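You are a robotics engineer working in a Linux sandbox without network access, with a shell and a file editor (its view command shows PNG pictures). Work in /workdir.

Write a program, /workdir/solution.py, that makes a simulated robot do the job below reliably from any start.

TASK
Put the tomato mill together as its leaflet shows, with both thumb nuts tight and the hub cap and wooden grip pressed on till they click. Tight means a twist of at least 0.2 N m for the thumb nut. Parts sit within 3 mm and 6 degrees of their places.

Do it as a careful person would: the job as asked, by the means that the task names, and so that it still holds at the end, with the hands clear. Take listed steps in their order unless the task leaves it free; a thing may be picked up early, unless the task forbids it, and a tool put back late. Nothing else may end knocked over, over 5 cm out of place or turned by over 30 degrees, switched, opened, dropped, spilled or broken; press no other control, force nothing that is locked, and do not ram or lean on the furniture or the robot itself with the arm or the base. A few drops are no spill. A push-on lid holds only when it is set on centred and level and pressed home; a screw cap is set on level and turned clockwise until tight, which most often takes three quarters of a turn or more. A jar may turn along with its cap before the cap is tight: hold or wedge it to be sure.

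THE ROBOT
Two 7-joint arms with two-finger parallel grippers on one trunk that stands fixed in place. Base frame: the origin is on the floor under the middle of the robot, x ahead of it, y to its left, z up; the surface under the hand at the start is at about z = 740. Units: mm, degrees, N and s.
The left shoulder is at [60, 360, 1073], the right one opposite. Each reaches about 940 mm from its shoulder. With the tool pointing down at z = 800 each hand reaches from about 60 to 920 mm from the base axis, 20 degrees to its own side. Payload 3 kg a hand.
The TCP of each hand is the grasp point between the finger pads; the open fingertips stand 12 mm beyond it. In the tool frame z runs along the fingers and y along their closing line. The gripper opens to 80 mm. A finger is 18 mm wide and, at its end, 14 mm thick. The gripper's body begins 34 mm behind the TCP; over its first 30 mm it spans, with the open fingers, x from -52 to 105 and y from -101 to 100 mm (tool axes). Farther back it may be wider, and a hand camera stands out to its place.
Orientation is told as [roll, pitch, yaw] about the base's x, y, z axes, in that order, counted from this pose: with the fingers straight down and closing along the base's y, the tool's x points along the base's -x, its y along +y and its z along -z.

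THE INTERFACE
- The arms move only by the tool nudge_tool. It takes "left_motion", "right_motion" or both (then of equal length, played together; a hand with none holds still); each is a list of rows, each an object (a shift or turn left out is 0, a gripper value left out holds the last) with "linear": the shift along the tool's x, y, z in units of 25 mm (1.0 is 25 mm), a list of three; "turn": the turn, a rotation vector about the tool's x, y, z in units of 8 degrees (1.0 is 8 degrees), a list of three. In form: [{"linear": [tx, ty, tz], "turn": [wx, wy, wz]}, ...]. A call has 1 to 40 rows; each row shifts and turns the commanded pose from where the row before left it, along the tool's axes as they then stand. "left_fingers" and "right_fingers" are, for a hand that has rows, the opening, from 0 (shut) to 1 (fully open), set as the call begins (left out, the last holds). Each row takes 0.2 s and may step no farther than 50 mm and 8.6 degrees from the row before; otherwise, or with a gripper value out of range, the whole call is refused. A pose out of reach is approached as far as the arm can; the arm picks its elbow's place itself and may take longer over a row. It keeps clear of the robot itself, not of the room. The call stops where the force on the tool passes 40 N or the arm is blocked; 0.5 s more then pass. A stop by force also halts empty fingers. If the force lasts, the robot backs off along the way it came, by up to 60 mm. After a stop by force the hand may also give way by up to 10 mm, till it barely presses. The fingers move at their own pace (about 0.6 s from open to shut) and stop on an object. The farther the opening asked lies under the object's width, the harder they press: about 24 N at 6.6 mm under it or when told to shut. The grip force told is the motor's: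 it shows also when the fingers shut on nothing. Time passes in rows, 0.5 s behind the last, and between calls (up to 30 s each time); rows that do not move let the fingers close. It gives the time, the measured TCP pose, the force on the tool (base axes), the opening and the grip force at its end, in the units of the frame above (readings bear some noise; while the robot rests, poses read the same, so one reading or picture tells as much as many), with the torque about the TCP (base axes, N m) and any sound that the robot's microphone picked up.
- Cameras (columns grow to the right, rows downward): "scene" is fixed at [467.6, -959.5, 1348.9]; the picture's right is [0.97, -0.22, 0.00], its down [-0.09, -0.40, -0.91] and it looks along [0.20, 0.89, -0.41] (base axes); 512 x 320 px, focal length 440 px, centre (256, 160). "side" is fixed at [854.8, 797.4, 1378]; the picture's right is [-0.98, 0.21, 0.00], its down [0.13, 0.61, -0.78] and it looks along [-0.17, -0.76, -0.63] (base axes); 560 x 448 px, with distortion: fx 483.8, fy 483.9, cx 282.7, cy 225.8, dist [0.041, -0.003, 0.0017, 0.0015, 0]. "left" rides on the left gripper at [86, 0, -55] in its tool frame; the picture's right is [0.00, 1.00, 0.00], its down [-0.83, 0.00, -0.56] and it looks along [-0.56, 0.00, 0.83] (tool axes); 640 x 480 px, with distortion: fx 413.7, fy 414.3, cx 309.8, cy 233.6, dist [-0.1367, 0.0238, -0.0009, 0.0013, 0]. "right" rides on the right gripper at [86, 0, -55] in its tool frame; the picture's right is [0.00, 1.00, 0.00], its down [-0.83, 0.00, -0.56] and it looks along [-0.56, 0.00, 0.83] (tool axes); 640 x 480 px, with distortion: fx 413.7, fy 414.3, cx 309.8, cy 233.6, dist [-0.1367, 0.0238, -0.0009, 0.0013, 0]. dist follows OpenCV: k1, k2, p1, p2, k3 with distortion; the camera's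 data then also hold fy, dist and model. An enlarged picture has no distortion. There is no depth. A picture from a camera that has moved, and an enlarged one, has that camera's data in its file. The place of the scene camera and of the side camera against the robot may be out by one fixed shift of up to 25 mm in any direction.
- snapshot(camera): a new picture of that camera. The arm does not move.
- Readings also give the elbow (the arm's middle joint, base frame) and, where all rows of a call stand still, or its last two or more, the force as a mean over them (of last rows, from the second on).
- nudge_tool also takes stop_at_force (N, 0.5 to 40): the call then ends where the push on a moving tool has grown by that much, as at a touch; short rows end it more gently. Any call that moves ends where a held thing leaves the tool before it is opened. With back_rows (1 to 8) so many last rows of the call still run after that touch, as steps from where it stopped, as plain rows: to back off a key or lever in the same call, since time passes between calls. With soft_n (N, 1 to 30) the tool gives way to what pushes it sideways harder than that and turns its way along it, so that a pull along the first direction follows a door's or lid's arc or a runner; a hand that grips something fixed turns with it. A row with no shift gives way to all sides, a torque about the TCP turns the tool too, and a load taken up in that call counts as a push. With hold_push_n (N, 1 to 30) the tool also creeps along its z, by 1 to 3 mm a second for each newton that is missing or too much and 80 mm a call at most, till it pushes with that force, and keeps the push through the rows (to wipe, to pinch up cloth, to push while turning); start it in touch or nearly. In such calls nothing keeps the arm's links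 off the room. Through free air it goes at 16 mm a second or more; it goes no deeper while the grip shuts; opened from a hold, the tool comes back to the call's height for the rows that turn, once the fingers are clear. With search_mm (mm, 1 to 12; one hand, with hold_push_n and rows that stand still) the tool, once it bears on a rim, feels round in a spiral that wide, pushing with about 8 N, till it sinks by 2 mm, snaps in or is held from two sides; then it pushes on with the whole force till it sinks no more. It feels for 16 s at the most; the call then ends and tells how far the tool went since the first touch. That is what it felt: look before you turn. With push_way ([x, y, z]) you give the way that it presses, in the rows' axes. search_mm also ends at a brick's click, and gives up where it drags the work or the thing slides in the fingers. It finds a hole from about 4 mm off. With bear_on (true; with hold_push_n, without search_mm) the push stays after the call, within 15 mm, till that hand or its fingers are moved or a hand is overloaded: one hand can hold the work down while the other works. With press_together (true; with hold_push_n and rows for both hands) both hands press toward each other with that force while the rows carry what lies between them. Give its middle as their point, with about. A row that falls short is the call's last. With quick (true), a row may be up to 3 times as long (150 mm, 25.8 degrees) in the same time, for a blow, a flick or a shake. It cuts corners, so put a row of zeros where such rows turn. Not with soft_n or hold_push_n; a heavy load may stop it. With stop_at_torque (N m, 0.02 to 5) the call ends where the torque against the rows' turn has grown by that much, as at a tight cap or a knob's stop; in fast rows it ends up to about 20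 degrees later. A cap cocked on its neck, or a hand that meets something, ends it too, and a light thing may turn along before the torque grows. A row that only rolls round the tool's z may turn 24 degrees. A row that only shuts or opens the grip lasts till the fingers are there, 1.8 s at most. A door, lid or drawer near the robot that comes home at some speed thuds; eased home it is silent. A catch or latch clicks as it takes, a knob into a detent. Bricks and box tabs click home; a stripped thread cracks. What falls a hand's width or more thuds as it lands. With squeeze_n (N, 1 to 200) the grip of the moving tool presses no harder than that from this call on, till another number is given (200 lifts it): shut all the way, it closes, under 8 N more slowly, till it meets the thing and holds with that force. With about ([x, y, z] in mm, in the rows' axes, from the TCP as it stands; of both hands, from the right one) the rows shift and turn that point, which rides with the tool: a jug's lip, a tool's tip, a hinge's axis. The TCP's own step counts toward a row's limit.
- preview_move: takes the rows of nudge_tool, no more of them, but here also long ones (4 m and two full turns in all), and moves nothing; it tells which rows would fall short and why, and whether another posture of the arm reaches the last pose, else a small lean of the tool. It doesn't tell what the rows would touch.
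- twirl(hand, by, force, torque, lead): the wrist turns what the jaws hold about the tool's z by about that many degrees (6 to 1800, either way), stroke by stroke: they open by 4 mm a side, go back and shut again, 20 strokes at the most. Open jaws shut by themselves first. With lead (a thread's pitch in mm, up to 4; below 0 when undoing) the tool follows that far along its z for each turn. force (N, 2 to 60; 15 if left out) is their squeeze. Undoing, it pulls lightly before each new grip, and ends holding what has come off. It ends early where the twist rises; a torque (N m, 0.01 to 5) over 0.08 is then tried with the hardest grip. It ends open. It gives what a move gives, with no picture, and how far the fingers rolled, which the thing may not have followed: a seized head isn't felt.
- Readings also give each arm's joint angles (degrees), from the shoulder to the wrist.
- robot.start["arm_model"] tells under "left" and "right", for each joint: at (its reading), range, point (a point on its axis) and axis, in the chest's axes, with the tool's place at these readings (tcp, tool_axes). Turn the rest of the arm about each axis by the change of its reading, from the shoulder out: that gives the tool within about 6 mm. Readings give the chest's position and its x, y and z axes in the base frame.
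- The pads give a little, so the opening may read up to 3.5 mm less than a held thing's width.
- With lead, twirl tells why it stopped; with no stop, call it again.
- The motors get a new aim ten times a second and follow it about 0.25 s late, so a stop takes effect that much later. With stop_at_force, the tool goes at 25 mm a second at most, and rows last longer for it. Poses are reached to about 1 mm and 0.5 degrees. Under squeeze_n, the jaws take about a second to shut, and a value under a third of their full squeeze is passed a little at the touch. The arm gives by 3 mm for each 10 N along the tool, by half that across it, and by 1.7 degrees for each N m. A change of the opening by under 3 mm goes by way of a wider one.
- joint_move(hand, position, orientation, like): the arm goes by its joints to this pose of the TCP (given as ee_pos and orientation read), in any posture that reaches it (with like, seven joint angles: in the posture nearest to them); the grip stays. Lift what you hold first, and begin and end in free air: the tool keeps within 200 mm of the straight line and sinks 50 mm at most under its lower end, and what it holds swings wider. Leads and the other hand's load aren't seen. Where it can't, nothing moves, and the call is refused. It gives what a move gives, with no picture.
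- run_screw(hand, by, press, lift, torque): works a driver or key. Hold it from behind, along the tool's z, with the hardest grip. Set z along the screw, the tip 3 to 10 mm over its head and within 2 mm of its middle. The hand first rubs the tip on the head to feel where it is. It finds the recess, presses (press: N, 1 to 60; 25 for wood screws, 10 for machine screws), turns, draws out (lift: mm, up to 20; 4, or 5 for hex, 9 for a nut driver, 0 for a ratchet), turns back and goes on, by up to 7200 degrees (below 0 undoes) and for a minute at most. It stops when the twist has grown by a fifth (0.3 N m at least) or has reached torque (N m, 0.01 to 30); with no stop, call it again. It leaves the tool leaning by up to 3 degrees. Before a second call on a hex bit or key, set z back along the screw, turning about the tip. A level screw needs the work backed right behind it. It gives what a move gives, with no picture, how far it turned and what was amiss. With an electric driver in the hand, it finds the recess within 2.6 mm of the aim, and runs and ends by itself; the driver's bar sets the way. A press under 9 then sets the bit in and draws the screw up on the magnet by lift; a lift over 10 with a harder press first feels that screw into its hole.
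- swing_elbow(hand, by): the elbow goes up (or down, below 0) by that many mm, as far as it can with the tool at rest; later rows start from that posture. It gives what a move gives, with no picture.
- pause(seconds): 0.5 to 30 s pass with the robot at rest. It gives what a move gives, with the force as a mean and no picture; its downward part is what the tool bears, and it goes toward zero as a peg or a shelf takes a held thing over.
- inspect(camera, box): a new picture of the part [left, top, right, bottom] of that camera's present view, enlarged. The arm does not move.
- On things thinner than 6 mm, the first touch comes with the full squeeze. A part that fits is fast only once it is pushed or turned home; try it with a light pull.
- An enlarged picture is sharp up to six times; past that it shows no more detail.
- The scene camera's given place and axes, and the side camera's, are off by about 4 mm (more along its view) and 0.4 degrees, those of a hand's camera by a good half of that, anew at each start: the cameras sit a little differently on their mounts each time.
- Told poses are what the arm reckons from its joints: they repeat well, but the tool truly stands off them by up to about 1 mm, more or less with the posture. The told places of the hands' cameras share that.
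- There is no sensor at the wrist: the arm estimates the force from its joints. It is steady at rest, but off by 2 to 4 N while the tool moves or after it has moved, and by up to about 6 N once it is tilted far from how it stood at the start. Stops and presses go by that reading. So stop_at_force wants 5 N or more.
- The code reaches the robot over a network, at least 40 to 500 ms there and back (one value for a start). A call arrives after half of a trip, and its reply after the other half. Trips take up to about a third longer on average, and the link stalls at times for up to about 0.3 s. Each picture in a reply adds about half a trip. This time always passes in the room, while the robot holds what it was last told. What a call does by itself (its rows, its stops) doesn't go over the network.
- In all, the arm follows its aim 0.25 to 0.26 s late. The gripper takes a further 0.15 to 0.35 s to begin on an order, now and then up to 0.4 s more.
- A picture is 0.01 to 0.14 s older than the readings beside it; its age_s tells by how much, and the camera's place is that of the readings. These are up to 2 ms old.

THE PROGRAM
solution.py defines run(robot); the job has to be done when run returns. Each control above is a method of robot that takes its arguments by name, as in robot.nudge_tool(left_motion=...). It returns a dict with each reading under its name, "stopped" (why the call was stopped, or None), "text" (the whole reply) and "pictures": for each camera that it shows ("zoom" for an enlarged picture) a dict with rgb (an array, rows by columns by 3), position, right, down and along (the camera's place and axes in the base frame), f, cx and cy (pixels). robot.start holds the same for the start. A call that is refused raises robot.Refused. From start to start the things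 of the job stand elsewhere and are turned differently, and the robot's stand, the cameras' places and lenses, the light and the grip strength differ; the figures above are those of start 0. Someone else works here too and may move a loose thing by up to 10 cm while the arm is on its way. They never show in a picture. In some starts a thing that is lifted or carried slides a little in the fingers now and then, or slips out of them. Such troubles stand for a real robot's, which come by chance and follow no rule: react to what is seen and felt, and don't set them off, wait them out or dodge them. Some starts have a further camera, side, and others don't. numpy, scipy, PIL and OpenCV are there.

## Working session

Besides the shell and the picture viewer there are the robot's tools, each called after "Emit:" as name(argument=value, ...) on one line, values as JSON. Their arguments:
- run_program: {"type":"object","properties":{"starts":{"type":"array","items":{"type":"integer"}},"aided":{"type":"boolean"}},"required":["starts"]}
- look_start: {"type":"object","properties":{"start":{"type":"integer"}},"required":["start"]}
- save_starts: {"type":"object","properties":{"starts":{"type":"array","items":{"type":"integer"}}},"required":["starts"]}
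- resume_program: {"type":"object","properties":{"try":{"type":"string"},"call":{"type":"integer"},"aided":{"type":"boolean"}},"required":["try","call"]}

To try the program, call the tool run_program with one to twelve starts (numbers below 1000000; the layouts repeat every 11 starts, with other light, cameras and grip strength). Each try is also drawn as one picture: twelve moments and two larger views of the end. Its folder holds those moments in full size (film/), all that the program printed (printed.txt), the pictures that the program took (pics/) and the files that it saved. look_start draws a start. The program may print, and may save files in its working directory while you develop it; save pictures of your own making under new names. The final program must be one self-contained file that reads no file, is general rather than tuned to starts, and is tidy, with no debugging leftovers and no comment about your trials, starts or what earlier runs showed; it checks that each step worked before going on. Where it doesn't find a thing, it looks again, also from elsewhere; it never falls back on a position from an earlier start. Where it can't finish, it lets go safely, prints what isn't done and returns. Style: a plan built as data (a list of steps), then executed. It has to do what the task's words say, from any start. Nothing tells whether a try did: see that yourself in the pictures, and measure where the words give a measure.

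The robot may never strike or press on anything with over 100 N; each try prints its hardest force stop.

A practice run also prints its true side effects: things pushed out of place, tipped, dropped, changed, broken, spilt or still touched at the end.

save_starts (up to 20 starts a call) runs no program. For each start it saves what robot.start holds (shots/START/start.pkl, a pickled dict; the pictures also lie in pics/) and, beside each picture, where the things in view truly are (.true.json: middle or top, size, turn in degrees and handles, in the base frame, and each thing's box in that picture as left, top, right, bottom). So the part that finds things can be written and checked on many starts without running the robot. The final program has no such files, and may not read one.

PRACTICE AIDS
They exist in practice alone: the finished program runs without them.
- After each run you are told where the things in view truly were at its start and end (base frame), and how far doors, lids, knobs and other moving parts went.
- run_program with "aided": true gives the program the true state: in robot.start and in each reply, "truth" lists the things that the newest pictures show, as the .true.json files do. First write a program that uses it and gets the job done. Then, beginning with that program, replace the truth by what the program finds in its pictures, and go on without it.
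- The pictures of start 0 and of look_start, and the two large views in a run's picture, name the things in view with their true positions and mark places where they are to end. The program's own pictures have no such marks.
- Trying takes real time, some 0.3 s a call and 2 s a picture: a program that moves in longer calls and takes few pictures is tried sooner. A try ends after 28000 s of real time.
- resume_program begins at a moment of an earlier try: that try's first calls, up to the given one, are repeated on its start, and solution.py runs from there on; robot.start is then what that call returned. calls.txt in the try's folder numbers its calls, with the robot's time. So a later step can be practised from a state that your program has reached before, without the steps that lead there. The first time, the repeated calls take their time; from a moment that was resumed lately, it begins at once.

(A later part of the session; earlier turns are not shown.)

```bash
cd /workdir; cat src/h_planning.py
```

```text
# ---------------------------------------------------------------- choosing ways, grasps and places

HIGH = TABLE + 215      # an empty hand travels at least this high
# others are the loose parts in the way; room is the space that a plan needs, as points.
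Hold = namedtuple("Hold", "cost hand grasp start tool others")
Release = namedtuple("Release", "cost tool settled tumbles")
Spot = namedtuple("Spot", "cost release others room")
Push = namedtuple("Push", "cost hand tool shift others room frees")
STANDOFF = 7            # how far behind a part the fingers come down to push it
NOWHERE = Spot(np.inf, None, set(), NOTHING)


def route(hand, goal, relief):
    """Poses that lead to a point over the goal: high for an empty hand, as low as is clear for a loaded one."""
    body = hand_points(hand.width)[::2]
    if hand.held:
        body = np.vstack([body, hand.held.points(hand.carried)])
    pace, berth, margin, floor = (25, 14, 14, TABLE) if hand.held else (42, 24, 25, HIGH)
    straight = [hand.aim] + hand.line(hand.aim, goal, 5, 2)
    aside = np.cross(unit((goal - hand.aim)[:3, 3] * (1, 1, 0)), Z)
    best = np.inf, None
    for detour in (0, 50, -50, 100, -100) if hand.held else (0,):
        via = [nudged(straight[len(straight) // 2], detour * aside)] if detour else []
        ends = [raised(T, TABLE - T[2, 3]) for T in [hand.aim] + via + [goal]]
        poses = ends[:1] + sum((hand.line(a, b, pace) for a, b in zip(ends, ends[1:])), [])
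        gaps = np.array([relief.gap(np.vstack([apply(T, body), hand.forearm(T)]), berth) for T in poses])
        heights = np.maximum(TABLE + margin - gaps, floor)
        heights[-1] = max(heights[-1], goal[2, 3])
        heights = ndimage.maximum_filter1d(heights, 3)
        heights = np.minimum(np.maximum.accumulate(heights), np.maximum.accumulate(heights[::-1])[::-1])
        if not hand.held:
            heights = np.maximum(heights, np.linspace(hand.aim[2, 3], goal[2, 3], len(poses)))
        poses = [raised(T, height - TABLE) for T, height in zip(poses, heights)]
        cost = (heights - TABLE).sum() + 2 * abs(detour) + 1e4 * sum(np.isinf(hand.strain(T)) for T in poses[1:-1])
        best = min(best, (cost, poses), key=lambda pair: pair[0])
    return best[1]


def backed(tool):
    """The pose from which the fingers slide onto a part."""
    return tool @ pose((0, 0, -18))


def awkwardness(hand, tool, opening, relief):
    """How hard it is for the hand to take hold, or let go, in this pose; infinite where it can't."""
    lean = 180 - tilt_of(tool)
    cost = 0.4 * lean + hand.strain(tool) if lean < 72 else np.inf
    for T in (tool, backed(tool))[:1 + (lean > 10)]:
        if cost < np.inf:
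            cost += relief.crowding(T, opening) / (1 + (lean > 10))
    headroom = relief.gap(hand.forearm(tool), 14) if cost < np.inf else 0
    return cost + 30 * (headroom < 25) if headroom > 8 else np.inf


def arm_room(hand, tool, opening):
    """The space that an arm takes up to grasp in this pose, as points."""
    body = hand_points(opening)
    return np.vstack([apply(tool, body), apply(backed(tool), body), hand.forearm(tool) - 14 * Z])


def toll(parts):
    """The cost of moving these parts out of the way."""
    return sum(100 + 2 * part.shape.radius for part in parts)


class Room:
    """What stands round a part, now or later on. The movable parts may be cleared away first."""

    def __init__(self, bench, part, movable=(), later=False):
        extra = bench.foreseen(part) if later else NOTHING
        self.part, self.relief = part, bench.relief([part], extra)
        self.loose = {other: Relief(other.points()) for other in movable}
        self.fixed = bench.relief([part, *movable], extra) if movable else self.relief

    def hindrance(self, hand, tool, opening):
        """How hard it is to take hold in this pose, and the loose parts that have to go first."""
        cost = awkwardness(hand, tool, opening, self.relief)
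        if cost < np.inf or not self.loose:
            return cost, set()
        cost = awkwardness(hand, tool, opening, self.fixed) + 20
        return cost, {other for other, relief in self.loose.items()
                      if cost < np.inf and flat(other.middle() - tool[:3, 3]) < 170 + 4 * other.shape.radius
                      and awkwardness(hand, tool, opening, relief) == np.inf}

    def holds(self, hand, T, fitting=False):
        """The ways for the hand to pick the part up from the pose T, the easiest first."""
        part, found = self.part, []
        for U in [T] + [part.turned_over(T)] * part.flips:
            for grasp in part.grasps:
                tool = U @ grasp.pose
                if tool[2, 2] < -0.69 and abs(tool[2, 1]) < 0.56 and (grasp.fits or not fitting):
                    cost, others = self.hindrance(hand, tool, grasp.opening)
                    if cost < np.inf:
                        cost += grasp.cost + 0.03 * abs(hand.yaw(tool) - hand.yaw(hand.aim))
                        found.append(Hold(cost, hand, grasp, U, tool, others))
        return sorted(found, key=lambda hold: hold.cost + toll(hold.others))


def tipped(up, towards_up, most):
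    """The rotation that turns the direction up onto towards_up, by at most so many degrees."""
    angle = np.degrees(np.arccos(np.clip(up @ towards_up, -1, 1)))
    return pose(turn=unit(np.cross(up, towards_up) + 1e-7 * Y) * min(angle, most))


def release(part, grasp, rank):
    """How to let a part go over the origin so that it comes to lie in its rest of that rank; None if there is no way.

    Where the hand can't stand it down squarely, the part is let go leaning, or from a little above the table.
    """
    carried, rest = inverse(grasp.pose), part.rests[rank]
    up, axis = carried[:3, :3] @ rest, carried[:3, 2]
    if part.period == 0:
        up = rest[2] * axis + flat(rest) * unit(axis[2] * axis - Z + 1e-6 * X)
    if part.flips:
        up = up * -np.sign(up[2] + 1e-9)
    options = []
    for lean in (0, 6, 11, *range(STEADY, grasp.leeway + 1, 8)):
        tool = tipped(apply(tipped(up, -Z, lean), up), Z, 180)
        points = part.points(tool @ carried)
        foot = points[points[:, 2] < points[:, 2].min() + 1].mean(0)
        tool = nudged(tool, (-foot[0], -foot[1], TABLE - part.shape.bottom(tool @ carried)))
        drop = max(TABLE + 1 - apply(tool, finger_points(round(grasp.opening)))[:, 2].min(),
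                   TABLE + 4 - apply(tool, PALM.cloud)[:, 2].min(), 0)
        if tool[2, 2] < -0.35 and drop <= 20 * (grasp.leeway > STEADY):
            fall = pose(TABLE * Z) @ tipped(tool[:3, :3] @ up, Z, 180) @ pose(-TABLE * Z)
            settled = part.resting(fall @ tool @ carried)
            centring = pose(-apply(settled, part.shape.middle) * (1, 1, 0))
            options.append(Release(2 * lean + 3 * drop, centring @ raised(tool, drop), centring @ settled,
                                   lean > STEADY or drop > 0))
    return min(options, key=lambda option: option.cost, default=None)


class Places:
    """The spots of the table where a part may be left: for the left hand, or if need be anywhere."""

    def __init__(self, bench, room, left, reserved, anywhere):
        self.room, self.part, self.left, self.inland, self.anywhere = room, room.part, left, bench.inland, anywhere
        self.later, tall = Room(bench, self.part, list(room.loose), later=True), self.part.shape.high[2]
        heights = room.fixed.widened(4) - TABLE
        taken = Relief(reserved[reserved[:, 2] < TABLE + tall + 12] * (1, 1, 0) + (TABLE + 1) * Z).widened(10) - TABLE
        far = [Relief.CELL * cv2.distanceTransform((np.maximum(heights, taken) < level).astype(np.uint8), cv2.DIST_L2, 3)
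               for level in (0.5, 45)]
        self.space = np.minimum(far[0] * (0.65 if tall > 45 else 1), far[1] * 0.6)
        spots = Relief.LOW + Relief.CELL * (np.argwhere((self.inland > 25)[::5, ::5]) * 5 + 0.5)
        reach = np.linalg.norm(spots - left.shoulder[:2], axis=1)
        self.spots = spots[(reach < 785) | anywhere]
        self.remote = toll([self.part]) * (reach[(reach < 785) | anywhere] >= 785)

    def options(self, hold, way):
        """Where the part, let go in this way, finds room, the likeliest first: cost, move and the parts in the way."""
        options, loose = [], list(self.room.loose)
        for angle in range(0, 360, 20):
            turn = pose(turn=(0, 0, angle + yaw_of(hold.tool) - yaw_of(way.tool)))
            footprint = few(self.part.points(turn @ way.settled), 80)[:, :2]
            cells = Relief.cells(self.spots[:, None] + footprint)
            space, inland = self.space[cells].min(1), self.inland[cells].min(1)
            met = np.array([self.room.loose[other].widened(14)[cells].max(1) > TABLE for other in loose], bool)
            met = met.reshape(len(loose), len(self.spots))
            costs = (way.cost + 0.12 * np.linalg.norm(self.spots - hold.tool[:2, 3], axis=1) + 0.15 * abs(wrap(angle))
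                     + 2.5 * np.maximum(32 - space, 0) + 0.8 * np.maximum(60 - inland, 0) + self.remote)
            options += [(costs[i], pose((*self.spots[i], 0)) @ turn,
                         hold.others | {other for other, hit in zip(loose, met[:, i]) if hit})
                        for i in np.flatnonzero((space > 4) & (inland > 18))]
        return sorted(options, key=lambda option: option[0] + toll(option[-1]))

    def next_holds(self, T, rank):
        """The easiest hold, if there is one, by which the part is got on from the pose T in its rest of that rank."""
        holds = self.later.holds(self.left, T, fitting=rank == 0)
        return list(itertools.islice((hold for hold in holds if rank == 0 or any(
            release(self.part, hold.grasp, better) for better in range(rank))), 1))

    def best(self, hold, rank):
        """The best spot for the part, held so, to lie in its rest of that rank."""
        hand, way, best, tried = hold.hand, release(self.part, hold.grasp, rank), NOWHERE, 0
        for cost, move, others in self.options(hold, way) if way else []:
            if cost + toll(others) >= best.cost or tried > 60:
                break
            tool, settled = move @ way.tool, move @ way.settled
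            more, crowd = self.room.hindrance(hand, tool, hold.grasp.opening)
            cost, others = cost + more + 0.1 * abs(hand.yaw(tool) - hand.yaw(hold.tool)), others | crowd
            if cost + toll(others) < best.cost:
                tried += 1
                again = self.next_holds(settled, rank)
                if again or self.anywhere and flat(settled[:3, 3] - self.left.shoulder) > 780:
                    others = others.union(*[next_hold.others for next_hold in again])
                    cost += toll(others) + (again[0].cost if again else 30)
                    room = [arm_room(h.hand, h.tool, h.grasp.opening) for h in [hold, hold._replace(tool=tool)] + again]
                    spot = Spot(cost, way._replace(tool=tool, settled=settled), others,
                                np.vstack(room + [self.part.points(settled)]))
                    best = min(best, spot, key=lambda spot: spot.cost)
        return best


def pushers(hand, part, way):
    """Poses in which the hand's shut fingers stand just behind the part, to push it that way."""
    middle = apply(part.pose, part.shape.skin.mean(0)) * (1, 1, 0)
    outward = unit((middle - hand.shoulder) * (1, 1, 0))
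    points = part.points() - middle
    rear = (points @ way)[(points[:, 2] < TABLE + 14) & (np.abs(points @ np.cross(Z, way)) < 14)].min(initial=0)
    for yaw, lean in itertools.product(range(0, 360, 90), (0 * Z, 26 * way, 26 * outward, 42 * outward)):
        tool = tool_pose((0, 0, 0), heading(way) + yaw, np.cross(lean, Z))
        tips = apply(tool, finger_points(0))
        tips = tips[tips[:, 2] < tips[:, 2].min() + 11]
        yield nudged(tool, middle + (rear - STANDOFF - (tips @ way).max()) * way + (TABLE + 3 - tips[:, 2].min()) * Z)


def pushes(bench, hands, part, movable):
    """Ways to push a part out of a tight place, the best first."""
    room, itself, found = Room(bench, part, movable), Relief(part.points()), []
    touching = lambda relief, shift, berth: np.mean(relief.widened(berth)[Relief.cells(part.points() + shift)] > TABLE)
    for angle in heading(part.pose[:3, 0]) + np.arange(0, 360, 30):
        way = towards(angle)
        starts = [(*room.hindrance(hand, tool, 0), hand, tool) for hand in hands for tool in pushers(hand, part, way)
                  if awkwardness(hand, tool, 0, itself) < np.inf]
        for far in range(20, 121, 20):
            ends = [room.hindrance(hand, nudged(tool, (far + STANDOFF) * way), 0) for *_, hand, tool in starts]
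            met = {other for other, relief in room.loose.items() if touching(relief, far * way, 4) > touching(relief, 0, 4)}
            starts = [(max(cost, more), others | crowd | met, hand, tool)
                      for (cost, others, hand, tool), (more, crowd) in zip(starts, ends) if cost + more < np.inf]
            if (not starts or touching(room.fixed, far * way, 4) > touching(room.fixed, 0, 4)
                    or bench.inland[Relief.cells(part.points() + far * way)].min() < 10):
                break
            cost, others, hand, tool = min(starts, key=lambda start: start[0] + toll(start[1]))
            after = [hold.cost + toll(hold.others | others) for taker in hands
                     for hold in room.holds(taker, nudged(part.pose, far * way))]
            cost += min(after, default=2000 + toll(others))
            space = np.vstack([arm_room(hand, tool, 0), part.points()])
            found.append(Push(cost + 0.3 * far + 100 * touching(room.fixed, far * way, 24), hand, tool, far * way, others,
                              np.vstack([space + share * far * way for share in (0, 0.5, 1)]), bool(after)))
    return sorted(found, key=lambda push: push.cost)


def lookouts(hand, other, targets, bodies, relief, beside):
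    """Poses from which the hand's camera sees the targets, the best first.

    Each target is a set of points with the bodies, besides the given ones, that may hide them.
    With beside, the view is a low one, across the other hand's line of sight.
    """
    focus = np.mean([points.mean(0) for points, _ in targets], 0)
    straight, across = heading(focus - hand.shoulder), heading(focus - apply(other.tool, CAMERA[:3, 3]))
    crowd = cKDTree(apply(other.tool, hand_points(other.width)))
    asides, dips = (range(-12, 70, 12), (16, 27, 38)) if beside else (range(-100, 101, 20), (42, 56))
    options = []
    for aside, dip, distance in itertools.product(asides, dips, (270, 350)):
        level = towards(straight + aside)
        eye = focus - distance * (level * np.cos(np.radians(dip)) - Z * np.sin(np.radians(dip)))
        tool = tool_pose((0, 0, 0), straight + aside, np.cross(level, Z) * (56 - dip))
        tool = nudged(tool, eye - apply(tool, CAMERA[:3, 3]))
        body = np.vstack([apply(tool, hand_points(80)[::3]), hand.forearm(tool)])
        if hand.strain(tool) < 15 and relief.gap(body, 24) > 20 and crowd.query(body, distance_upper_bound=60)[0].min() > 55:
            shown = min(in_sight(points, eye, bodies + more).mean() for points, more in targets)
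            angle = abs(np.sin(np.radians(straight + aside - across))) if beside else 1 - abs(aside) / 1000
            options.append(((0.05 + shown) * angle / np.sqrt(distance), tool))
    return [tool for _, tool in sorted(options, key=lambda option: -option[0])]
```

```bash
cd /workdir; cat src/i_job.py
```

```text
# ---------------------------------------------------------------- the job

# A part goes on its guide, at a place in the guide's frame. It first meets the mill entry mm above that
# place and is let go drop mm above it. A long part halts on its way down, to be seen on both posts.
# Where a part catches, it is rubbed round and twisted by so many degrees.
Fitting = namedtuple("Fitting", "action kind guide at entry drop halt twist", defaults=(0, 0, 0))
# A part that can turn is set straight by pinching it where it belongs: at this place in the stand's
# frame, along a line at this angle to the posts' line, where it is so wide.
Pinch = namedtuple("Pinch", "action kind at line width")
Slide = namedtuple("Slide", "action kind")
PLAN = [
    Slide("draw_near", "stand"),
    Fitting("set_in", "cup", "stand", (0, 0, 18), entry=4),
    Fitting("set_in", "bowl", "stand", (0, 0, 78), entry=53, halt=43, twist=0.6),
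    Fitting("set_in", "sieve", "bowl", (0, 0, 3), entry=20),
    Fitting("set_in", "spindle", "sieve", (0, 0, 3), entry=28),
    Fitting("set_in", "sleeve", "stand", (POST, 0, 128), entry=48),
    Fitting("set_in", "sleeve", "stand", (-POST, 0, 128), entry=48),
    Fitting("set_in", "spring", "spindle", (0, 0, 24), entry=78, drop=9),
    Fitting("set_in", "bridge", "stand", (0, 0, 150), entry=36, halt=18, twist=0.6),
    Fitting("screw_on", "nut", "stand", (POST, 0, 162), entry=14, drop=7),
    Fitting("screw_on", "nut", "stand", (-POST, 0, 162), entry=14, drop=7),
    Pinch("true_up", "spindle", (0, 0, 179), line=120, width=10.2),
    Fitting("set_in", "crank", "spindle", (0, 0, 81.5), entry=21, twist=7),
    Fitting("press_on", "grip", "crank", (CRANK, 0, 12), entry=16),
    Pinch("true_up", "crank", (CRANK, 0, 206), line=90, width=24.5),
    Fitting("press_on", "cap", "spindle", (0, 0, 94), entry=8),     # last, since it levels the crank
]
TRIES = 8           # for each step
TIGHT = 0.2         # N m
PITCH = 1.25        # of the posts' thread
# Where the hands look from: over the near half of the table, and then down on its far half.
SURVEYS = [[(side, tool_pose((640, y, 1040), 0, (0, 8, 0))) for side, y in ((0, 300), (0, 130), (1, -20), (1, -190))],
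           [(side, tool_pose((x, y, 1030), yaw, (0, -30, 0)))
            for side, x, y, yaw in ((0, 810, 340, -175), (0, 790, 130, -180), (1, 760, 0, 190), (1, 790, -200, 180))]]


class Job:
    def __init__(self, robot):
        readings = dict(robot.start)
        self.hands = self.left, self.right = [Hand(robot, name, readings) for name in ("left", "right")]
        self.bench, self.troubles = Bench(), (Trouble, robot.Refused)

    # ------------------------------------------------------------ moving and looking

    def other(self, hand):
        return self.right if hand is self.left else self.left

    def travel(self, hand, goal, opening=None):
        """Bring the hand over the goal."""
        options = {} if opening is None else {hand.name + "_fingers": min(opening / 80, 1.0)}
        for _ in range(2):
            if hand.twisted:
                hand.untwist()
            poses = route(hand, goal, self.bench.relief([hand.held]))
            if options and hand.aim[2, 3] < poses[0][2, 3] - 20:
                hand.move(poses[:1])
            hand.move(poses, 25 if hand.held else 45, **options)
            if not hand.twisted:
                break

    def park(self, hand):
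        if np.linalg.norm((hand.aim - hand.home)[:3, 3]) > 30:
            self.travel(hand, hand.home, 80)

    def take_lookout(self, hand, targets, bodies, beside=False):
        """Bring an empty hand to where it sees the targets; tells whether it could."""
        relief = self.bench.relief([self.other(hand).held], np.vstack([points for points, _ in targets]))
        for tool in lookouts(hand, self.other(hand), targets, bodies, relief, beside)[:6]:
            poses = route(hand, tool, relief)
            if hand.can_follow(poses[:-1:3] + [poses[-1], tool]):
                self.travel(hand, tool, 80)
                hand.move([tool])
                return True
        return False

    def look(self, hand, points=None):
        view = hand.look(points)
        view.blockers = self.other(hand).bodies()
        return view

    def look_round(self, hand):
        gone = self.bench.recheck([self.look(hand)], 230)
        if gone:
            raise Trouble("the " + " and the ".join(part.kind for part in gone) + " can't be seen where last found")

    def look_close(self, hand, part):
        result = self.bench.refit(part, [self.look(hand, part.points())])
        if not result.good and (result.quality < 0.3 or flat((result.pose - part.pose)[:3, 3]) > 3):
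            part.lose(part.pose)
            raise Trouble(f"the {part.kind} can't be seen where last found")
        self.bench.put(part, result.pose)

    def see_held(self, hand, view):
        """Find how the part sits in the fingers; it may have slid down or swung in them."""
        part = hand.held
        sag = 1.5 if hand.hold.grasp.width < 6 else 0.6
        spread = (1, sag * 0.6, 3, sag, 2.5, 1.5 if part.period else 0)

        def fit_after(slid, swung):
            T = raised(hand.tool @ pose(turn=swung * Y) @ hand.carried, -slid)
            result = fit([(part.shape, T)], [view], spread, self.bench.bodies([part]), (4, 1.5, 1), hand.tool)
            return result._replace(edges=result.edges - 0.006 * (slid + abs(swung)))

        result = best_fit(fit_after(slid, 0) for slid in (0, 5, 10))
        if result.quality < 0.45:
            result = best_fit([result] + [fit_after(slid, swung) for slid in (0, 5) for swung in (-18, -12, -6, 6, 12, 18)])
        if result.quality > 0.3:
            hand.carried = inverse(hand.tool) @ part.fit_turn(result.pose, [view], self.bench.bodies([part]))
        return result.quality > 0.25

    # ------------------------------------------------------------ finding the parts

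    def calibrate(self, hand, views):
        hand.grey = np.mean([table_grey(view) for view in views], 0)
        mount, found = find_mount(views)
        hand.mount = mount if found > 0.65 else CAMERA
        for view in views:
            view.grey = hand.grey
            view.mount_at(hand.mount)

    def survey(self, step):
        """Look the table over from above; look closer, and again from elsewhere, while a part is missing."""
        bench, views = self.bench, []
        for stops in SURVEYS:
            for side, goal in stops:
                hand = self.hands[side]
                self.park(self.other(hand))
                self.travel(hand, goal, 80)
                views.append(self.look(hand))
            for hand in self.hands:
                if hand.grey is None:
                    self.calibrate(hand, [view for view in views if view.hand == hand.name])
            bench.recheck(views)
            sweeps = [Sweep(views, *AREA, cell) for cell in (1.5, 3)]
            if bench.table is None:
                bench.search(sweeps)
            if bench.table is None and len(bench.known()) > 5:
                bench.read_table(views[:4])
            for part in bench.missing():
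                self.track_down(part, sweeps, step)
            if not bench.missing():
                break
        if not bench.mapped and len(bench.known()) > 5:
            bench.read_table(views[:4])

    def track_down(self, part, sweeps, step):
        """Take a close look at the places where a missing part may be, its guide among them."""
        bench = self.bench
        sightings = bench.sightings(part, sweeps, part.rest_poses())
        if part is bench.stand and sightings and sightings[0].fit.quality > 0.33:
            bench.put(part, sightings[0].fit.pose)
        looks = [(sighting.merit, functools.partial(self.seek_on_table, part, sighting.fit.pose))
                 for sighting in sightings[:3] if sighting.merit > 0.4]
        if part.kind == step.kind and isinstance(step, Fitting):
            looks.append((0.65, functools.partial(self.seek_on_guide, part, step)))
        for _, seek in sorted(looks, key=lambda look: -look[0]):
            if part.pose is None and bench.stand.pose is not None:
                seek()

    def seek_on_table(self, part, T):
        points = part.points(T)
        for hand in sorted(self.hands, key=lambda hand: flat(T[:3, 3] - hand.shoulder)):
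            self.park(self.other(hand))
            if self.take_lookout(hand, [(few(points), [])], self.bench.bodies()):
                result = self.bench.turned_best(part, [self.look(hand, np.vstack([points - 8, points + 8]))], T)
                return self.bench.put(part, result.pose) if result.good else part.lose(T)

    def seek_on_guide(self, part, step):
        views, _ = self.views_of(step, part, self.seat(step, height=step.entry / 2), self.face_seat(step, part))
        angles = range(0, part.period, 10) if part.period in (120, 360) else [0]
        result = best_fit(self.fit_on_guide(step, part, views, angle) for angle in angles)
        crown = result.pose[2, 3] + 0.6 * part.shape.high[2]
        top = fit([(part.shape, result.pose)], views, [0.5] * 6, self.bench.mill_bodies(), (1.5, 1),
                  near=lambda points: points[:, 2] > crown)
        if result.good and top.good:
            part.pose = result.pose

    # ------------------------------------------------------------ picking up and putting down

    def pick(self, part, hold):
        hand, grasp, part.pose = hold.hand, hold.grasp, hold.start
        self.park(self.other(hand))
        self.travel(hand, raised(backed(hold.tool), 27), grasp.opening)
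        self.look_round(hand)
        hand.move([raised(backed(part.pose @ grasp.pose), 27)])
        self.look_close(hand, part)
        tool = part.pose @ grasp.pose
        hand.move([raised(backed(tool), 27), raised(backed(tool), 8)], 12)
        hand.feel(backed(tool), 9, 5) or hand.feel(tool, 9, 5)
        if np.linalg.norm((hand.aim - tool)[:3, 3]) > 2.5:
            hand.move([backed(hand.aim)], 10)
            raise Trouble(f"the fingers met something on their way to the {part.kind}")
        hand.fingers(0)
        if abs((closed := hand.width) - grasp.width) > 3:
            hand.fingers(grasp.opening)
            hand.move([backed(hand.aim)], 10)
            part.lose(part.pose)
            raise Trouble(f"the fingers closed to {closed} mm on the {part.kind}")
        hand.held, hand.hold, hand.carried, part.clicked = part, hold, inverse(grasp.pose), False
        if not self.lift(hand):
            self.let_go(hand)
            raise Trouble(f"the {part.kind} is stuck")
        self.see_held(hand, self.look(hand, part.points(hand.tool @ hand.carried)))

    def lift(self, hand):
        """Lift the held part off the table, or ease it off the mill; tells whether it came free."""
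        points = hand.held.points(hand.tool @ hand.carried)
        rise = max(-Relief(self.bench.mill_points()).gap(points, 2), 0) + 14
        top = raised(hand.aim, rise)
        for _ in range(3):
            if not hand.feel(top, 14, 4):
                return True
            hand.rub(raised(hand.aim, 1), 1.2, 1)
        return False

    def let_go(self, hand):
        """Open the fingers and draw them back; the part is taken to stay where it is."""
        part, hand.held = hand.held, None
        part.pose = hand.tool @ hand.carried
        hand.fingers(hand.hold.grasp.opening)
        hand.move([backed(hand.aim), raised(backed(hand.aim), 27)], 10)

    def free_spot(self, hand):
        """A spot for the held part, where it stands the right way up if that can be done."""
        part = hand.held
        places = Places(self.bench, Room(self.bench, part), self.left, NOTHING, True)
        hold = Hold(0, hand, hand.hold.grasp._replace(pose=inverse(hand.carried)), None, hand.aim, set())
        for rank in range(len(part.rests)):
            if (spot := places.best(hold, rank)).cost < np.inf:
                return spot
        raise Trouble(f"there is no free spot for the {part.kind}")

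    def set_down(self, hand, spot):
        part, (_, tool, settled, tumbles) = hand.held, spot.release
        touch = TABLE - part.shape.bottom(tool @ hand.carried)
        tool = raised(tool, max(touch, 0) if tumbles else touch)
        self.travel(hand, raised(tool, 12))
        hand.move([raised(tool, 12)], 20)
        if hand.feel(raised(tool, 0 if tumbles else -6)):
            hand.feel(raised(hand.aim, 0.5), 20)
        elif not tumbles:
            raise Trouble(f"the {part.kind} didn't meet the table")
        self.let_go(hand)
        part.pose = settled

    def gets_there(self, hand, tool):
        easy = hand.strain(tool) == 0 and tilt_of(tool) > 150
        return easy or hand.can_follow([raised(hand.aim, max(HIGH - hand.aim[2, 3], 0)),
                                        raised(backed(tool), HIGH - tool[2, 3]), backed(tool), tool])

    def plan_shift(self, part, reserved, anywhere, movable):
        """A hold by which the part can be taken to a spot, as near upright as may be, and that spot; else a push."""
        for rank, clearing in itertools.product(range(len(part.rests)), ([], movable)):
            room = Room(self.bench, part, clearing)
            places, plans = Places(self.bench, room, self.left, reserved, anywhere), []
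            holds = sorted((hold for hand in self.hands for hold in room.holds(hand, part.pose)),
                           key=lambda hold: hold.cost + toll(hold.others))
            holds = (hold for hold in holds if release(part, hold.grasp, rank) and self.gets_there(hold.hand, hold.tool))
            for tried, hold in enumerate(itertools.islice(holds, 8)):
                spot = places.best(hold, rank)
                plans += [(hold, spot)] * int(spot.cost < np.inf)
                if plans and tried >= 2:
                    break
            if plans:
                return min(plans, key=lambda plan: plan[0].cost + plan[1].cost)
        for push in pushes(self.bench, self.hands, part, movable)[:8]:
            if (push.frees or not anywhere) and self.gets_there(push.hand, push.tool):
                return None, push
        raise Stuck(f"neither hand can get at the {part.kind}")

    def shift(self, part, reserved=NOTHING, anywhere=False, staying=()):
        """Take a part to a free spot outside the reserved space, first clearing what is in the way and needn't stay."""
        staying = [*staying, part]
        for _ in range(5):
            hold, plan = self.plan_shift(part, reserved, anywhere, self.bench.loose(staying))
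            if not plan.others and hold is None:
                return self.push(part, plan)
            if not plan.others:
                self.pick(part, hold)
                return self.set_down(hold.hand, plan)
            for other in sorted(plan.others, key=lambda other: -other.shape.high[2]):
                try:
                    self.shift(other, np.vstack([reserved, plan.room]), True, staying)
                except Stuck:
                    staying.append(other)
< truncated lines 289-431 >
...rs):
        """Measure the held part against its guide, so that the grasp tells the tool's pose for the seat."""
        hand, part, others = self.left, self.left.held, self.bench.mill_bodies
        views, T = self.views_of(step, part, hand.tool @ hand.carried, watchers)
        spread = (1.5, 1.5, 2, 0.4 if part.shape.radius < 30 else 1, 1.2, 1 if part.period else 0)
        result = fit([(part.shape, T)], views, spread, others(), (3, 1.2, 0.8), hand.tool)
        return inverse(hand.tool) @ part.fit_turn(result.pose if result.good else T, views, others())

    def lower(self, step, goal):
        """Lower the tool to the goal, rubbing the part free where it catches; tells whether it got there."""
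        hand, rubs, last = self.left, 0, np.inf
        for _ in range(3 if step.halt else 8):
            hand.feel(raised(goal, 0 if step.kind == "spring" else -2.5))
            short = hand.tool[2, 3] - goal[2, 3]
            rubs, last = rubs + 1 if last - short < 2 else 0, short
            if short < (3.5 if step.action == "press_on" else 1.8) or "snap" in hand.heard:
                return True
            if rubs > 1:
                break
            hand.rub(nudged(goal, (short - 2.5) * self.seat(step)[:3, 2]), 1.5 + 0.6 * rubs, step.twist)
        return False

    def bring_on(self, step):
        """Carry the step's part over its seat and lower it there; the left hand still holds it."""
        hand, angle = self.left, self.fetch(step)
        part, hover, hand.heard = hand.held, step.entry - step.drop + 7, ""
        goal = lambda height=0: self.seat(step, angle, step.drop + height)
        over = goal(hover + 6) @ inverse(hand.carried)
        self.travel(hand, over)
        hand.move([over], 12)
        watchers, size = self.watch(step, part) if part.shape.radius > 55 else [hand], part.shape.radius
        for attempt in range(6):
            grip = inverse(self.line_up(step, watchers))
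            above, beside = self.gap(part, hand.tool @ inverse(grip), goal())
            if -4 < above < (4.5 if step.action == "press_on" else 2 + 0.02 * size) and beside < 2.7 + 0.02 * size:
                return watchers
            tool = goal() @ grip
            if attempt == 5 or np.linalg.norm(lean_of(tool) - lean_of(over)) > 12 or hand.strain(tool) == np.inf:
                break
            height = hover if attempt == 3 else min(above + 3, hover)
            if attempt:
                hand.feel(raised(hand.aim, max(tool[2, 3] + height - hand.aim[2, 3], 1)), 12)
                hand.aim = hand.tool
            hand.move([goal(height) @ grip], 4)
            if attempt == 0:
                hand.move([goal(height - 3) @ grip], 2)
            halt = step.halt if height > step.halt + 7 else 0
            if not self.lower(step, goal(halt) @ grip) and len(watchers) == 1:
                watchers = self.watch(step, part)
            if "snap" in hand.heard:
                return watchers
        raise Trouble(f"the {part.kind} doesn't go home")

    def fit_on_guide(self, step, part, views, angle):
        """The best fit of the part, so turned, at its seat or caught anywhere above it."""
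        spread, others = (1.5, 1.5, 2, 1.5, 1.5, 4 if part.period else 0), self.bench.mill_bodies()
        results = [fit([(part.shape, raised(self.settled(step, angle), height))], views, spread, others, (3.5, 1.2, 0.8))
                   for height in range(0, step.entry + 5, 5)]
        result = max(results, key=lambda result: result.quality + 0.08 * (result is results[0]))
        return result._replace(pose=part.fit_turn(result.pose, views, others))

    def sits(self, step, part, T, slack=0):
        """Whether the part, in the pose T, is at the step's seat or at most slack mm above."""
        T = part.turned_over(T) if part.flips and T[2, 2] < 0 else T
        above, beside = self.gap(part, T, self.settled(step, self.turn_on_mill(T)))
        slack += 6 if part.kind == "spring" else 2.6 + 0.02 * part.shape.radius       # a spring's coils look alike
        return -4 < above < slack and beside < 3.5

    def turn_on_mill(self, T):
        return heading(T[:3, 0]) - heading(self.bench.mill[:3, 0])

    def lying_on(self, step, slack=0):
        """The loose part that is already at this step's seat, if there is one."""
        return next((part for part in self.bench.loose()
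                     if part.kind == step.kind and self.sits(step, part, part.pose, slack)), None)

    def confirm(self, step, part, watchers):
        """See that the part, let go, sits in its place, and note it as fitted."""
        turns = part.period and not step.halt       # what sits on both posts can't turn
        angle, part.pose = self.turn_on_mill(part.pose) if turns else 0, None
        views, _ = self.views_of(step, part, self.seat(step, angle), watchers)
        result = self.fit_on_guide(step, part, views, angle)
        if result.quality < 0.25 or not self.sits(step, part, result.pose):
            raise Trouble(f"the {part.kind} isn't seen sitting in its place")
        T = self.settled(step, wrap(self.turn_on_mill(result.pose), part.period) if turns else 0)
        part.pose, part.fitted = nudged(T, (result.pose - T)[:3, 3] * (1, 1, 0)), True

    def face_seat(self, step, part):
        """Bring the empty left hand to where it sees the step's seat; tells the hands that see it."""
        self.park(self.right)
        if not self.take_lookout(self.left, [(few(part.points(self.seat(step))), [])], self.bench.mill_bodies()):
            raise Trouble(f"there is no view of the {part.kind}'s place")
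        return [self.left]

    # ------------------------------------------------------------ the steps

    def plan_drag(self):
        """How to slide the stand, by its ring, till the left hand can work upright over both posts.

        Tells the tool's pose, the shift, the space that is swept and the loose parts that lie in it.
        """
        hand, stand, relief = self.left, self.bench.stand, self.bench.relief()
        posts = apply(stand.pose, [(POST, 0, 0), (-POST, 0, 0)]) - hand.shoulder
        if max(flat(post) for post in posts) < 784:
            return None, np.zeros(3), stand.points(), []
        options = []
        for angle in heading(-posts.mean(0)) + np.arange(-48, 49, 12):
            way = towards(angle)
            far = next(far for far in range(5, 302) if far > 300 or max(flat(post + far * way) for post in posts) < 774)
            swept = np.vstack([stand.points() + way * share * far for share in np.linspace(0, 1, 6)])
            tree = cKDTree(swept[:, :2])
            others = [part for part in self.bench.loose() if tree.query(part.points()[:, :2])[0].min() < 9]
            if tree.query(self.bench.clutter[:, :2])[0].min(initial=np.inf) > 9:
                for flip in (90, -90):
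                    tool = tool_pose(stand.pose[:3, 3] + 45.1 * way + 31 * Z, angle + flip)
                    cost = awkwardness(hand, raised(tool, 5), 18, relief) + far
                    options.append((cost + toll(others) / 2, tool, far * way, swept, others))
        best = min(options, key=lambda option: option[0], default=[np.inf])
        if best[0] == np.inf:
            raise Trouble("the stand can't be slid nearer")
        return best[1:]

    def walled_in(self, part):
        """Whether the growing mill will keep the hands from a part that they can get at now."""
        if flat(part.middle() - self.bench.mill[:3, 3] - self.bench.slide) > 110 + 1.1 * part.shape.radius:
            return False
        rooms = (Room(self.bench, part, self.bench.loose([part]), later) for later in (False, True))
        now, later = (min((hold.cost for hand in self.hands for hold in room.holds(hand, part.pose)), default=1e3)
                      for room in rooms)
        return later > now + 40

    def draw_near(self, step):
        for _ in range(8):
            tool, self.bench.slide, swept, others = self.plan_drag()
            others += [part for part in self.bench.loose() if not others and self.walled_in(part)]
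            if others:
                self.shift(others[0], swept, anywhere=True)
            elif tool is not None:
                self.drag(inverse(self.bench.stand.pose) @ tool, self.bench.slide)
            else:
                return
        raise Trouble("the stand doesn't come near enough")

    def drag(self, grasp, way):
        hand, stand = self.left, self.bench.stand
        self.park(self.right)
        self.travel(hand, raised(stand.pose @ grasp, 60), 22)
        self.look_round(hand)
        hand.move([raised(stand.pose @ grasp, 60)])
        self.look_close(hand, stand)
        tool = stand.pose @ grasp
        hand.move([raised(tool, 60), raised(tool, 10)], 15)
        hand.feel(raised(tool, -6))
        if abs(hand.tool[2, 3] - tool[2, 3]) < 3:
            hand.feel(raised(hand.aim, 0.8), 20)
            hand.fingers(0)
            if 2 < hand.width < 7:
                hand.feel(nudged(hand.aim, way), 25, 4)
            hand.fingers(22)
        self.bench.put(stand, nudged(stand.pose, (hand.tool - tool)[:3, 3] * (1, 1, 0)))
        self.find_again(hand, stand)

    def set_in(self, step):
        if part := self.lying_on(step):
            watchers = self.face_seat(step, part)
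        else:
            watchers, part = self.bring_on(step), self.left.held
            self.let_go(self.left)
        self.confirm(step, part, watchers)

    def press_on(self, step):
        hand = self.left
        if (part := self.lying_on(step)) and part.clicked:
            return self.confirm(step, part, self.face_seat(step, part))
        watchers, part = self.bring_on(step), hand.held
        for force in (12, 20, 30):
            if "snap" not in hand.heard:
                hand.feel(raised(hand.aim, -12), force, 1.5)
        part.clicked = "snap" in hand.heard
        if not part.clicked:
            raise Trouble(f"the {part.kind} doesn't click")
        self.let_go(hand)
        self.confirm(step, part, watchers)

    def screw_on(self, step):
        hand = self.left
        if part := self.lying_on(step, step.drop):
            self.park(self.right)
            over = tool_pose(self.seat(step)[:3, 3] + 60 * Z, -40)
            self.travel(hand, over, NUT + SPARE)
            hand.move([over])
            self.views_of(step, part, part.pose, [hand])
        else:
            self.bring_on(step)
            part, hand.held = hand.held, None
            part.pose = hand.tool @ hand.carried
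            hand.fingers(NUT + 8)
            self.park(self.right)
        seat, yaw, height = self.seat(step)[:3, 3], yaw_of(hand.aim), part.pose[2, 3]
        for _ in range(7):
            hand.move([tool_pose((*seat[:2], max(height, seat[2]) + 15), yaw)], 4)
            reply = hand.call("twirl", hand=hand.name, by=1800, force=25, torque=TIGHT + 0.15, lead=PITCH)
            hand.aim, yaw = hand.tool, yaw_of(hand.tool)
            height -= PITCH * reply["fingers rolled"] / 360
            if reply["stopped"] or height < seat[2] - 1.5:
                self.twist(seat + 15 * Z, TIGHT + 0.35)       # as tight as the pads can make it
                if self.twist(seat + 15 * Z, TIGHT):
                    break
        else:
            hand.move([raised(hand.aim, 45)], 10)
            part.pose = None
            raise Trouble("the nut doesn't get tight")
        hand.move([raised(hand.aim, 45)], 10)
        self.confirm(step, part, [hand])

    def twist(self, at, torque):
        """Twist a nut clockwise with the hardest grip; tells whether it resists with this torque."""
        hand = self.left
        hand.move([tool_pose(at, 20)], 4)
        hand.fingers(0)
        gripped = abs(hand.width - NUT) < 3
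        resists = gripped and hand.follow([nudged(hand.aim, turn=-angle * Z) for angle in range(4, 68, 4)],
                                          stop_at_torque=torque)
        hand.fingers(NUT + SPARE)
        return "torque" in (resists or "")

    def true_up(self, step):
        hand, part = self.left, self.bench.fitted(step.kind)
        place = lambda: tool_pose(apply(self.bench.mill, step.at), heading(self.bench.mill[:3, 0]) + step.line - 90)
        self.park(self.right)
        self.travel(hand, raised(place(), 45), step.width + SPARE + 6)
        hand.move([raised(place(), 45)])
        turn, tool = self.askew(part), place()
        hand.move([raised(tool, 30)], 8)
        if not hand.feel(tool, 8, 3):
            hand.fingers(0)
            if abs(hand.width - step.width) < 2:
                part.pose = nudged(part.pose, turn=-turn * Z)
            hand.fingers(step.width + SPARE)
        hand.move([raised(tool, 45)], 10)
        if abs(self.askew(part)) > 5:
            raise Trouble(f"the {part.kind} doesn't stay straight")

    def askew(self, part):
        """By how many degrees a part on the mill is seen to be turned from where it belongs."""
        view = self.look(self.left, part.points())
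        result = self.bench.refit(self.bench.stand, [view])
        if result.edges < 0.28:
            raise Trouble("the mill can't be seen where last found")
        self.bench.put(self.bench.stand, result.pose)
        self.refit_rider(part, view)
        return wrap(self.turn_on_mill(part.pose), part.period)

    # ------------------------------------------------------------ carrying the plan out

    def clear_hands(self):
        """Put what the hands hold on the table; a part that is stuck on the mill is left there."""
        if not self.right.held:
            self.park(self.right)
        for hand in self.hands:
            if hand.held and self.lift(hand):
                self.park(self.other(hand))
                self.set_down(hand, self.free_spot(hand))
            elif hand.held:
                self.let_go(hand)

    def carry_out(self, step):
        """Do a step, taking stock anew after each trouble; tells whether it got done."""
        for attempt in range(TRIES):
            try:
                if attempt or self.bench.table is None:
                    self.clear_hands()
                    self.survey(step)
                if self.bench.stand.pose is None or self.bench.table is None:
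                    raise Trouble("the stand can't be found")
                getattr(self, step.action)(step)
                return True
            except self.troubles as trouble:
                print(f"{step.kind}: {trouble}")
        return False

    def finish(self):
        """Leave the hands empty and clear of the table."""
        for action in (self.clear_hands, lambda: self.park(self.right), lambda: self.park(self.left)):
            try:
                action()
            except self.troubles as trouble:
                print(trouble)


def run(robot):
    job = Job(robot)
    undone = list(itertools.dropwhile(job.carry_out, PLAN))
    job.finish()
    print("Not done: " + ", ".join(step.kind for step in undone) if undone else "The mill is put together.")
```

```bash
cd /workdir; sed -n 286,434p src/i_job.py
```

```text
                    self.shift(other, np.vstack([reserved, plan.room]), True, staying)
                except Stuck:
                    staying.append(other)
                    break
        raise Stuck(f"the way to the {part.kind} can't be cleared")

    def push(self, part, push):
        """Push a part that neither hand can grasp out of its tight place."""
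        hand, grasp = push.hand, inverse(part.pose) @ push.tool
        self.park(self.other(hand))
        self.travel(hand, push.tool, 80)
        self.look_round(hand)
        hand.fingers(0)
        tool = part.pose @ grasp
        hand.move([raised(tool, 45), raised(tool, 22)], 25)
        if not hand.feel(tool, 8, 3):
            hand.feel(nudged(tool, push.shift + STANDOFF * unit(push.shift)), 12, 4)
            moved = (hand.tool - tool)[:3, 3] * (1, 1, 0)
            part.pose = nudged(part.pose, unit(moved) * max(flat(moved) - STANDOFF, 0))
            hand.move([nudged(hand.aim, -4 * unit(moved))], 4)
        self.find_again(hand, part)

    def find_again(self, hand, part):
        """Lift the hand off a thing that it has slid over the table, and see where that now stands."""
        hand.move([raised(hand.aim, 60)], 15)
        self.travel(hand, hand.aim, 80)
        views = [self.look(hand)]
        result = best_fit(self.bench.refit(part, views, nudged(part.pose, turn=angle * Z)) for angle in (0, -4, 4))
        if not result.good:
            part.pose = None
            raise Trouble(f"the {part.kind} can't be seen where it was slid to")
        self.bench.put(part, result.pose)

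    # ------------------------------------------------------------ putting a part on the mill

    def seat(self, step, angle=0, height=0):
        """The pose of the step's part at its seat or so high over it, turned by this angle from the stand."""
        guide = self.bench.fitted(step.guide).pose
        square = nudged(guide @ pose(step.at), turn=(heading(self.bench.mill[:3, 0]) - heading(guide[:3, 0])) * Z)
        return square @ pose(height * Z, angle * Z)

    def settled(self, step, angle):
        """The pose that the part comes to rest in at its seat."""
        droop = DROOPS.get(step.kind, 0)
        return self.seat(step, angle, 0.2 * droop) @ pose(turn=droop * Y)

    def plan_fit(self, part, step):
        """The easiest way for the left hand to take the part to its seat: cost, hold and the seat's turn."""
        hand, room, seat = self.left, Room(self.bench, part), self.seat(step)
        best, costs = (np.inf, None, None), {}
        for hold in room.holds(hand, part.pose, fitting=True) if part.upright() else []:
            for angle in range(0, 360, part.period or 15):
                tool = seat @ pose(step.drop * Z, angle * Z) @ hold.grasp.pose
                key = tuple(np.round(tool[:3], 1).ravel())
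                if key not in costs:
                    costs[key] = (room.hindrance(hand, tool, hold.grasp.opening)[0] + hand.strain(raised(tool, step.entry + 14))
                                  + 0.3 * abs(wrap(yaw_of(tool) + 40)))
                cost = (hold.cost + costs[key] + 0.08 * abs(hand.yaw(tool) - hand.yaw(hold.tool))
                        + 0.02 * flat((hold.tool - seat)[:3, 3]))
                best = min(best, (cost, hold, angle), key=lambda option: option[0])
        return best

    def fetch(self, step):
        """Get a part for this step into the left hand; tells the turn with which it is to sit."""
        for _ in range(5):
            parts = [part for part in self.bench.loose() if part.kind == step.kind]
            if not parts:
                raise Trouble(f"no {step.kind} can be found")
            cost, hold, angle, part = min(((*self.plan_fit(part, step), part) for part in parts), key=lambda plan: plan[0])
            if cost < np.inf:
                self.pick(part, hold)
                return angle
            self.shift(max(parts, key=lambda part: (part.upright(), -flat(part.middle() - self.left.shoulder))))
        raise Trouble(f"the {step.kind} can't be brought to hand")

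    def contact(self, step, part):
        """A test for points that lie near the last stretch of the part's way to its seat."""
        tree = cKDTree(np.vstack([part.points(self.seat(step, height=height))
                                  for height in np.linspace(step.drop, step.entry, 4)]))
        return lambda points: tree.query(points, distance_upper_bound=22)[0] < 22

    def watch(self, step, part):
        """Send the right hand to where it sees the part and its guide from the side; tells the hands that see them."""
        guide, held = self.bench.fitted(step.guide), (part.shape, self.left.tool @ self.left.carried)
        spots = guide.points()[self.contact(step, part)(guide.points())]
        targets = [(few(spots[spots[:, 2] > spots[:, 2].max() - 25]), [held]),
                   (few(part.points(held[1])), [(guide.shape, guide.pose)])]
        bodies = self.bench.bodies(self.bench.loose() + [guide]) + self.left.bodies()
        try:
            if self.take_lookout(self.right, targets, bodies, beside=True):
                return self.hands
        except self.troubles:
            self.park(self.right)
        return [self.left]

    def views_of(self, step, part, T, watchers):
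        """Close views of the part at about T and of its guide, each shifted so that the guide lies as believed."""
        bench, guide = self.bench, self.bench.fitted(step.guide)
        points = np.vstack([part.points(T), guide.points()[self.contact(step, part)(guide.points())]])
        points = np.vstack([points + 12 * way for way in (X, -X, Y, -Y, Z, -2 * Z)])
        views = [self.look(hand, points) for hand in watchers]
        if self.left.held:
            if not self.see_held(self.left, views[0]):
                raise Trouble(f"the {part.kind} can't be made out between the fingers")
            T = self.left.tool @ self.left.carried
        cover, kept = [(part.shape, T)], []
        rest = lambda: bench.bodies(bench.loose() + [guide])
        for view in views:
            first = view is views[0]
            whole = fit([(guide.shape, guide.pose)] + rest(), [view], (2.5, 2.5, 0.3 if first else 2, 0, 0, 0.4),
                        cover, (7, 2.5, 1.2))
            if whole.edges < 0.28:
                if first:
                    raise Trouble("the mill can't be seen where last found")
                continue
            if first:
                bench.put(bench.stand, whole.pose @ inverse(guide.pose) @ bench.mill)
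                if guide is not bench.stand:
                    self.refit_rider(guide, view, cover)
            else:
                view.shift(guide.pose @ inverse(whole.pose))
            close = fit([(guide.shape, guide.pose)], [view], (1, 1, 0.7, 0, 0, 0.3), cover + rest(), (2.5, 1, 0.7),
                        near=self.contact(step, part))
            if close.edges > 0.35:
                view.shift(guide.pose @ inverse(close.pose))
            kept.append(view)
        return kept, T

    def refit_rider(self, part, view, cover=()):
        """Follow a fitted part within the play that it has on the mill."""
        others, droop = self.bench.bodies(self.bench.loose() + [part]) + list(cover), DROOPS.get(part.kind, 0)
        spread = (1, 1, 0.3, 0, droop, 5 if part.period else 0)
        result = fit([(part.shape, part.pose)], [view], spread, others, (4, 1.5, 1), part.pose)
        T = part.fit_turn(result.pose, [view], others)
        result = fit([(part.shape, T)], [view], spread, others, (3, 1.2, 0.8), T) if part.kind in CORES else result
        if result.good:
            pitch = turn_of(inverse(part.pose) @ result.pose) * Y * (droop > 0)
            part.pose = slid_to(part.pose, result.pose) @ pose(turn=pitch)

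    def gap(self, part, T, goal):
        """How far the part in the pose T stands above the goal at most, and how far beside it."""
        off = part.points(T) - part.points(goal)
        beside = np.linalg.norm(off[:, :2], axis=1).max() if part.period else flat((T - goal)[:3, 3])
        return off[:, 2].max(), beside

    def line_up(self, step, watchers):
        """Measure the held part against its guide, so that the grasp tells the tool's pose for the seat."""
        hand, part, others = self.left, self.left.held, self.bench.mill_bodies
        views, T = self.views_of(step, part, hand.tool @ hand.carried, watchers)
```

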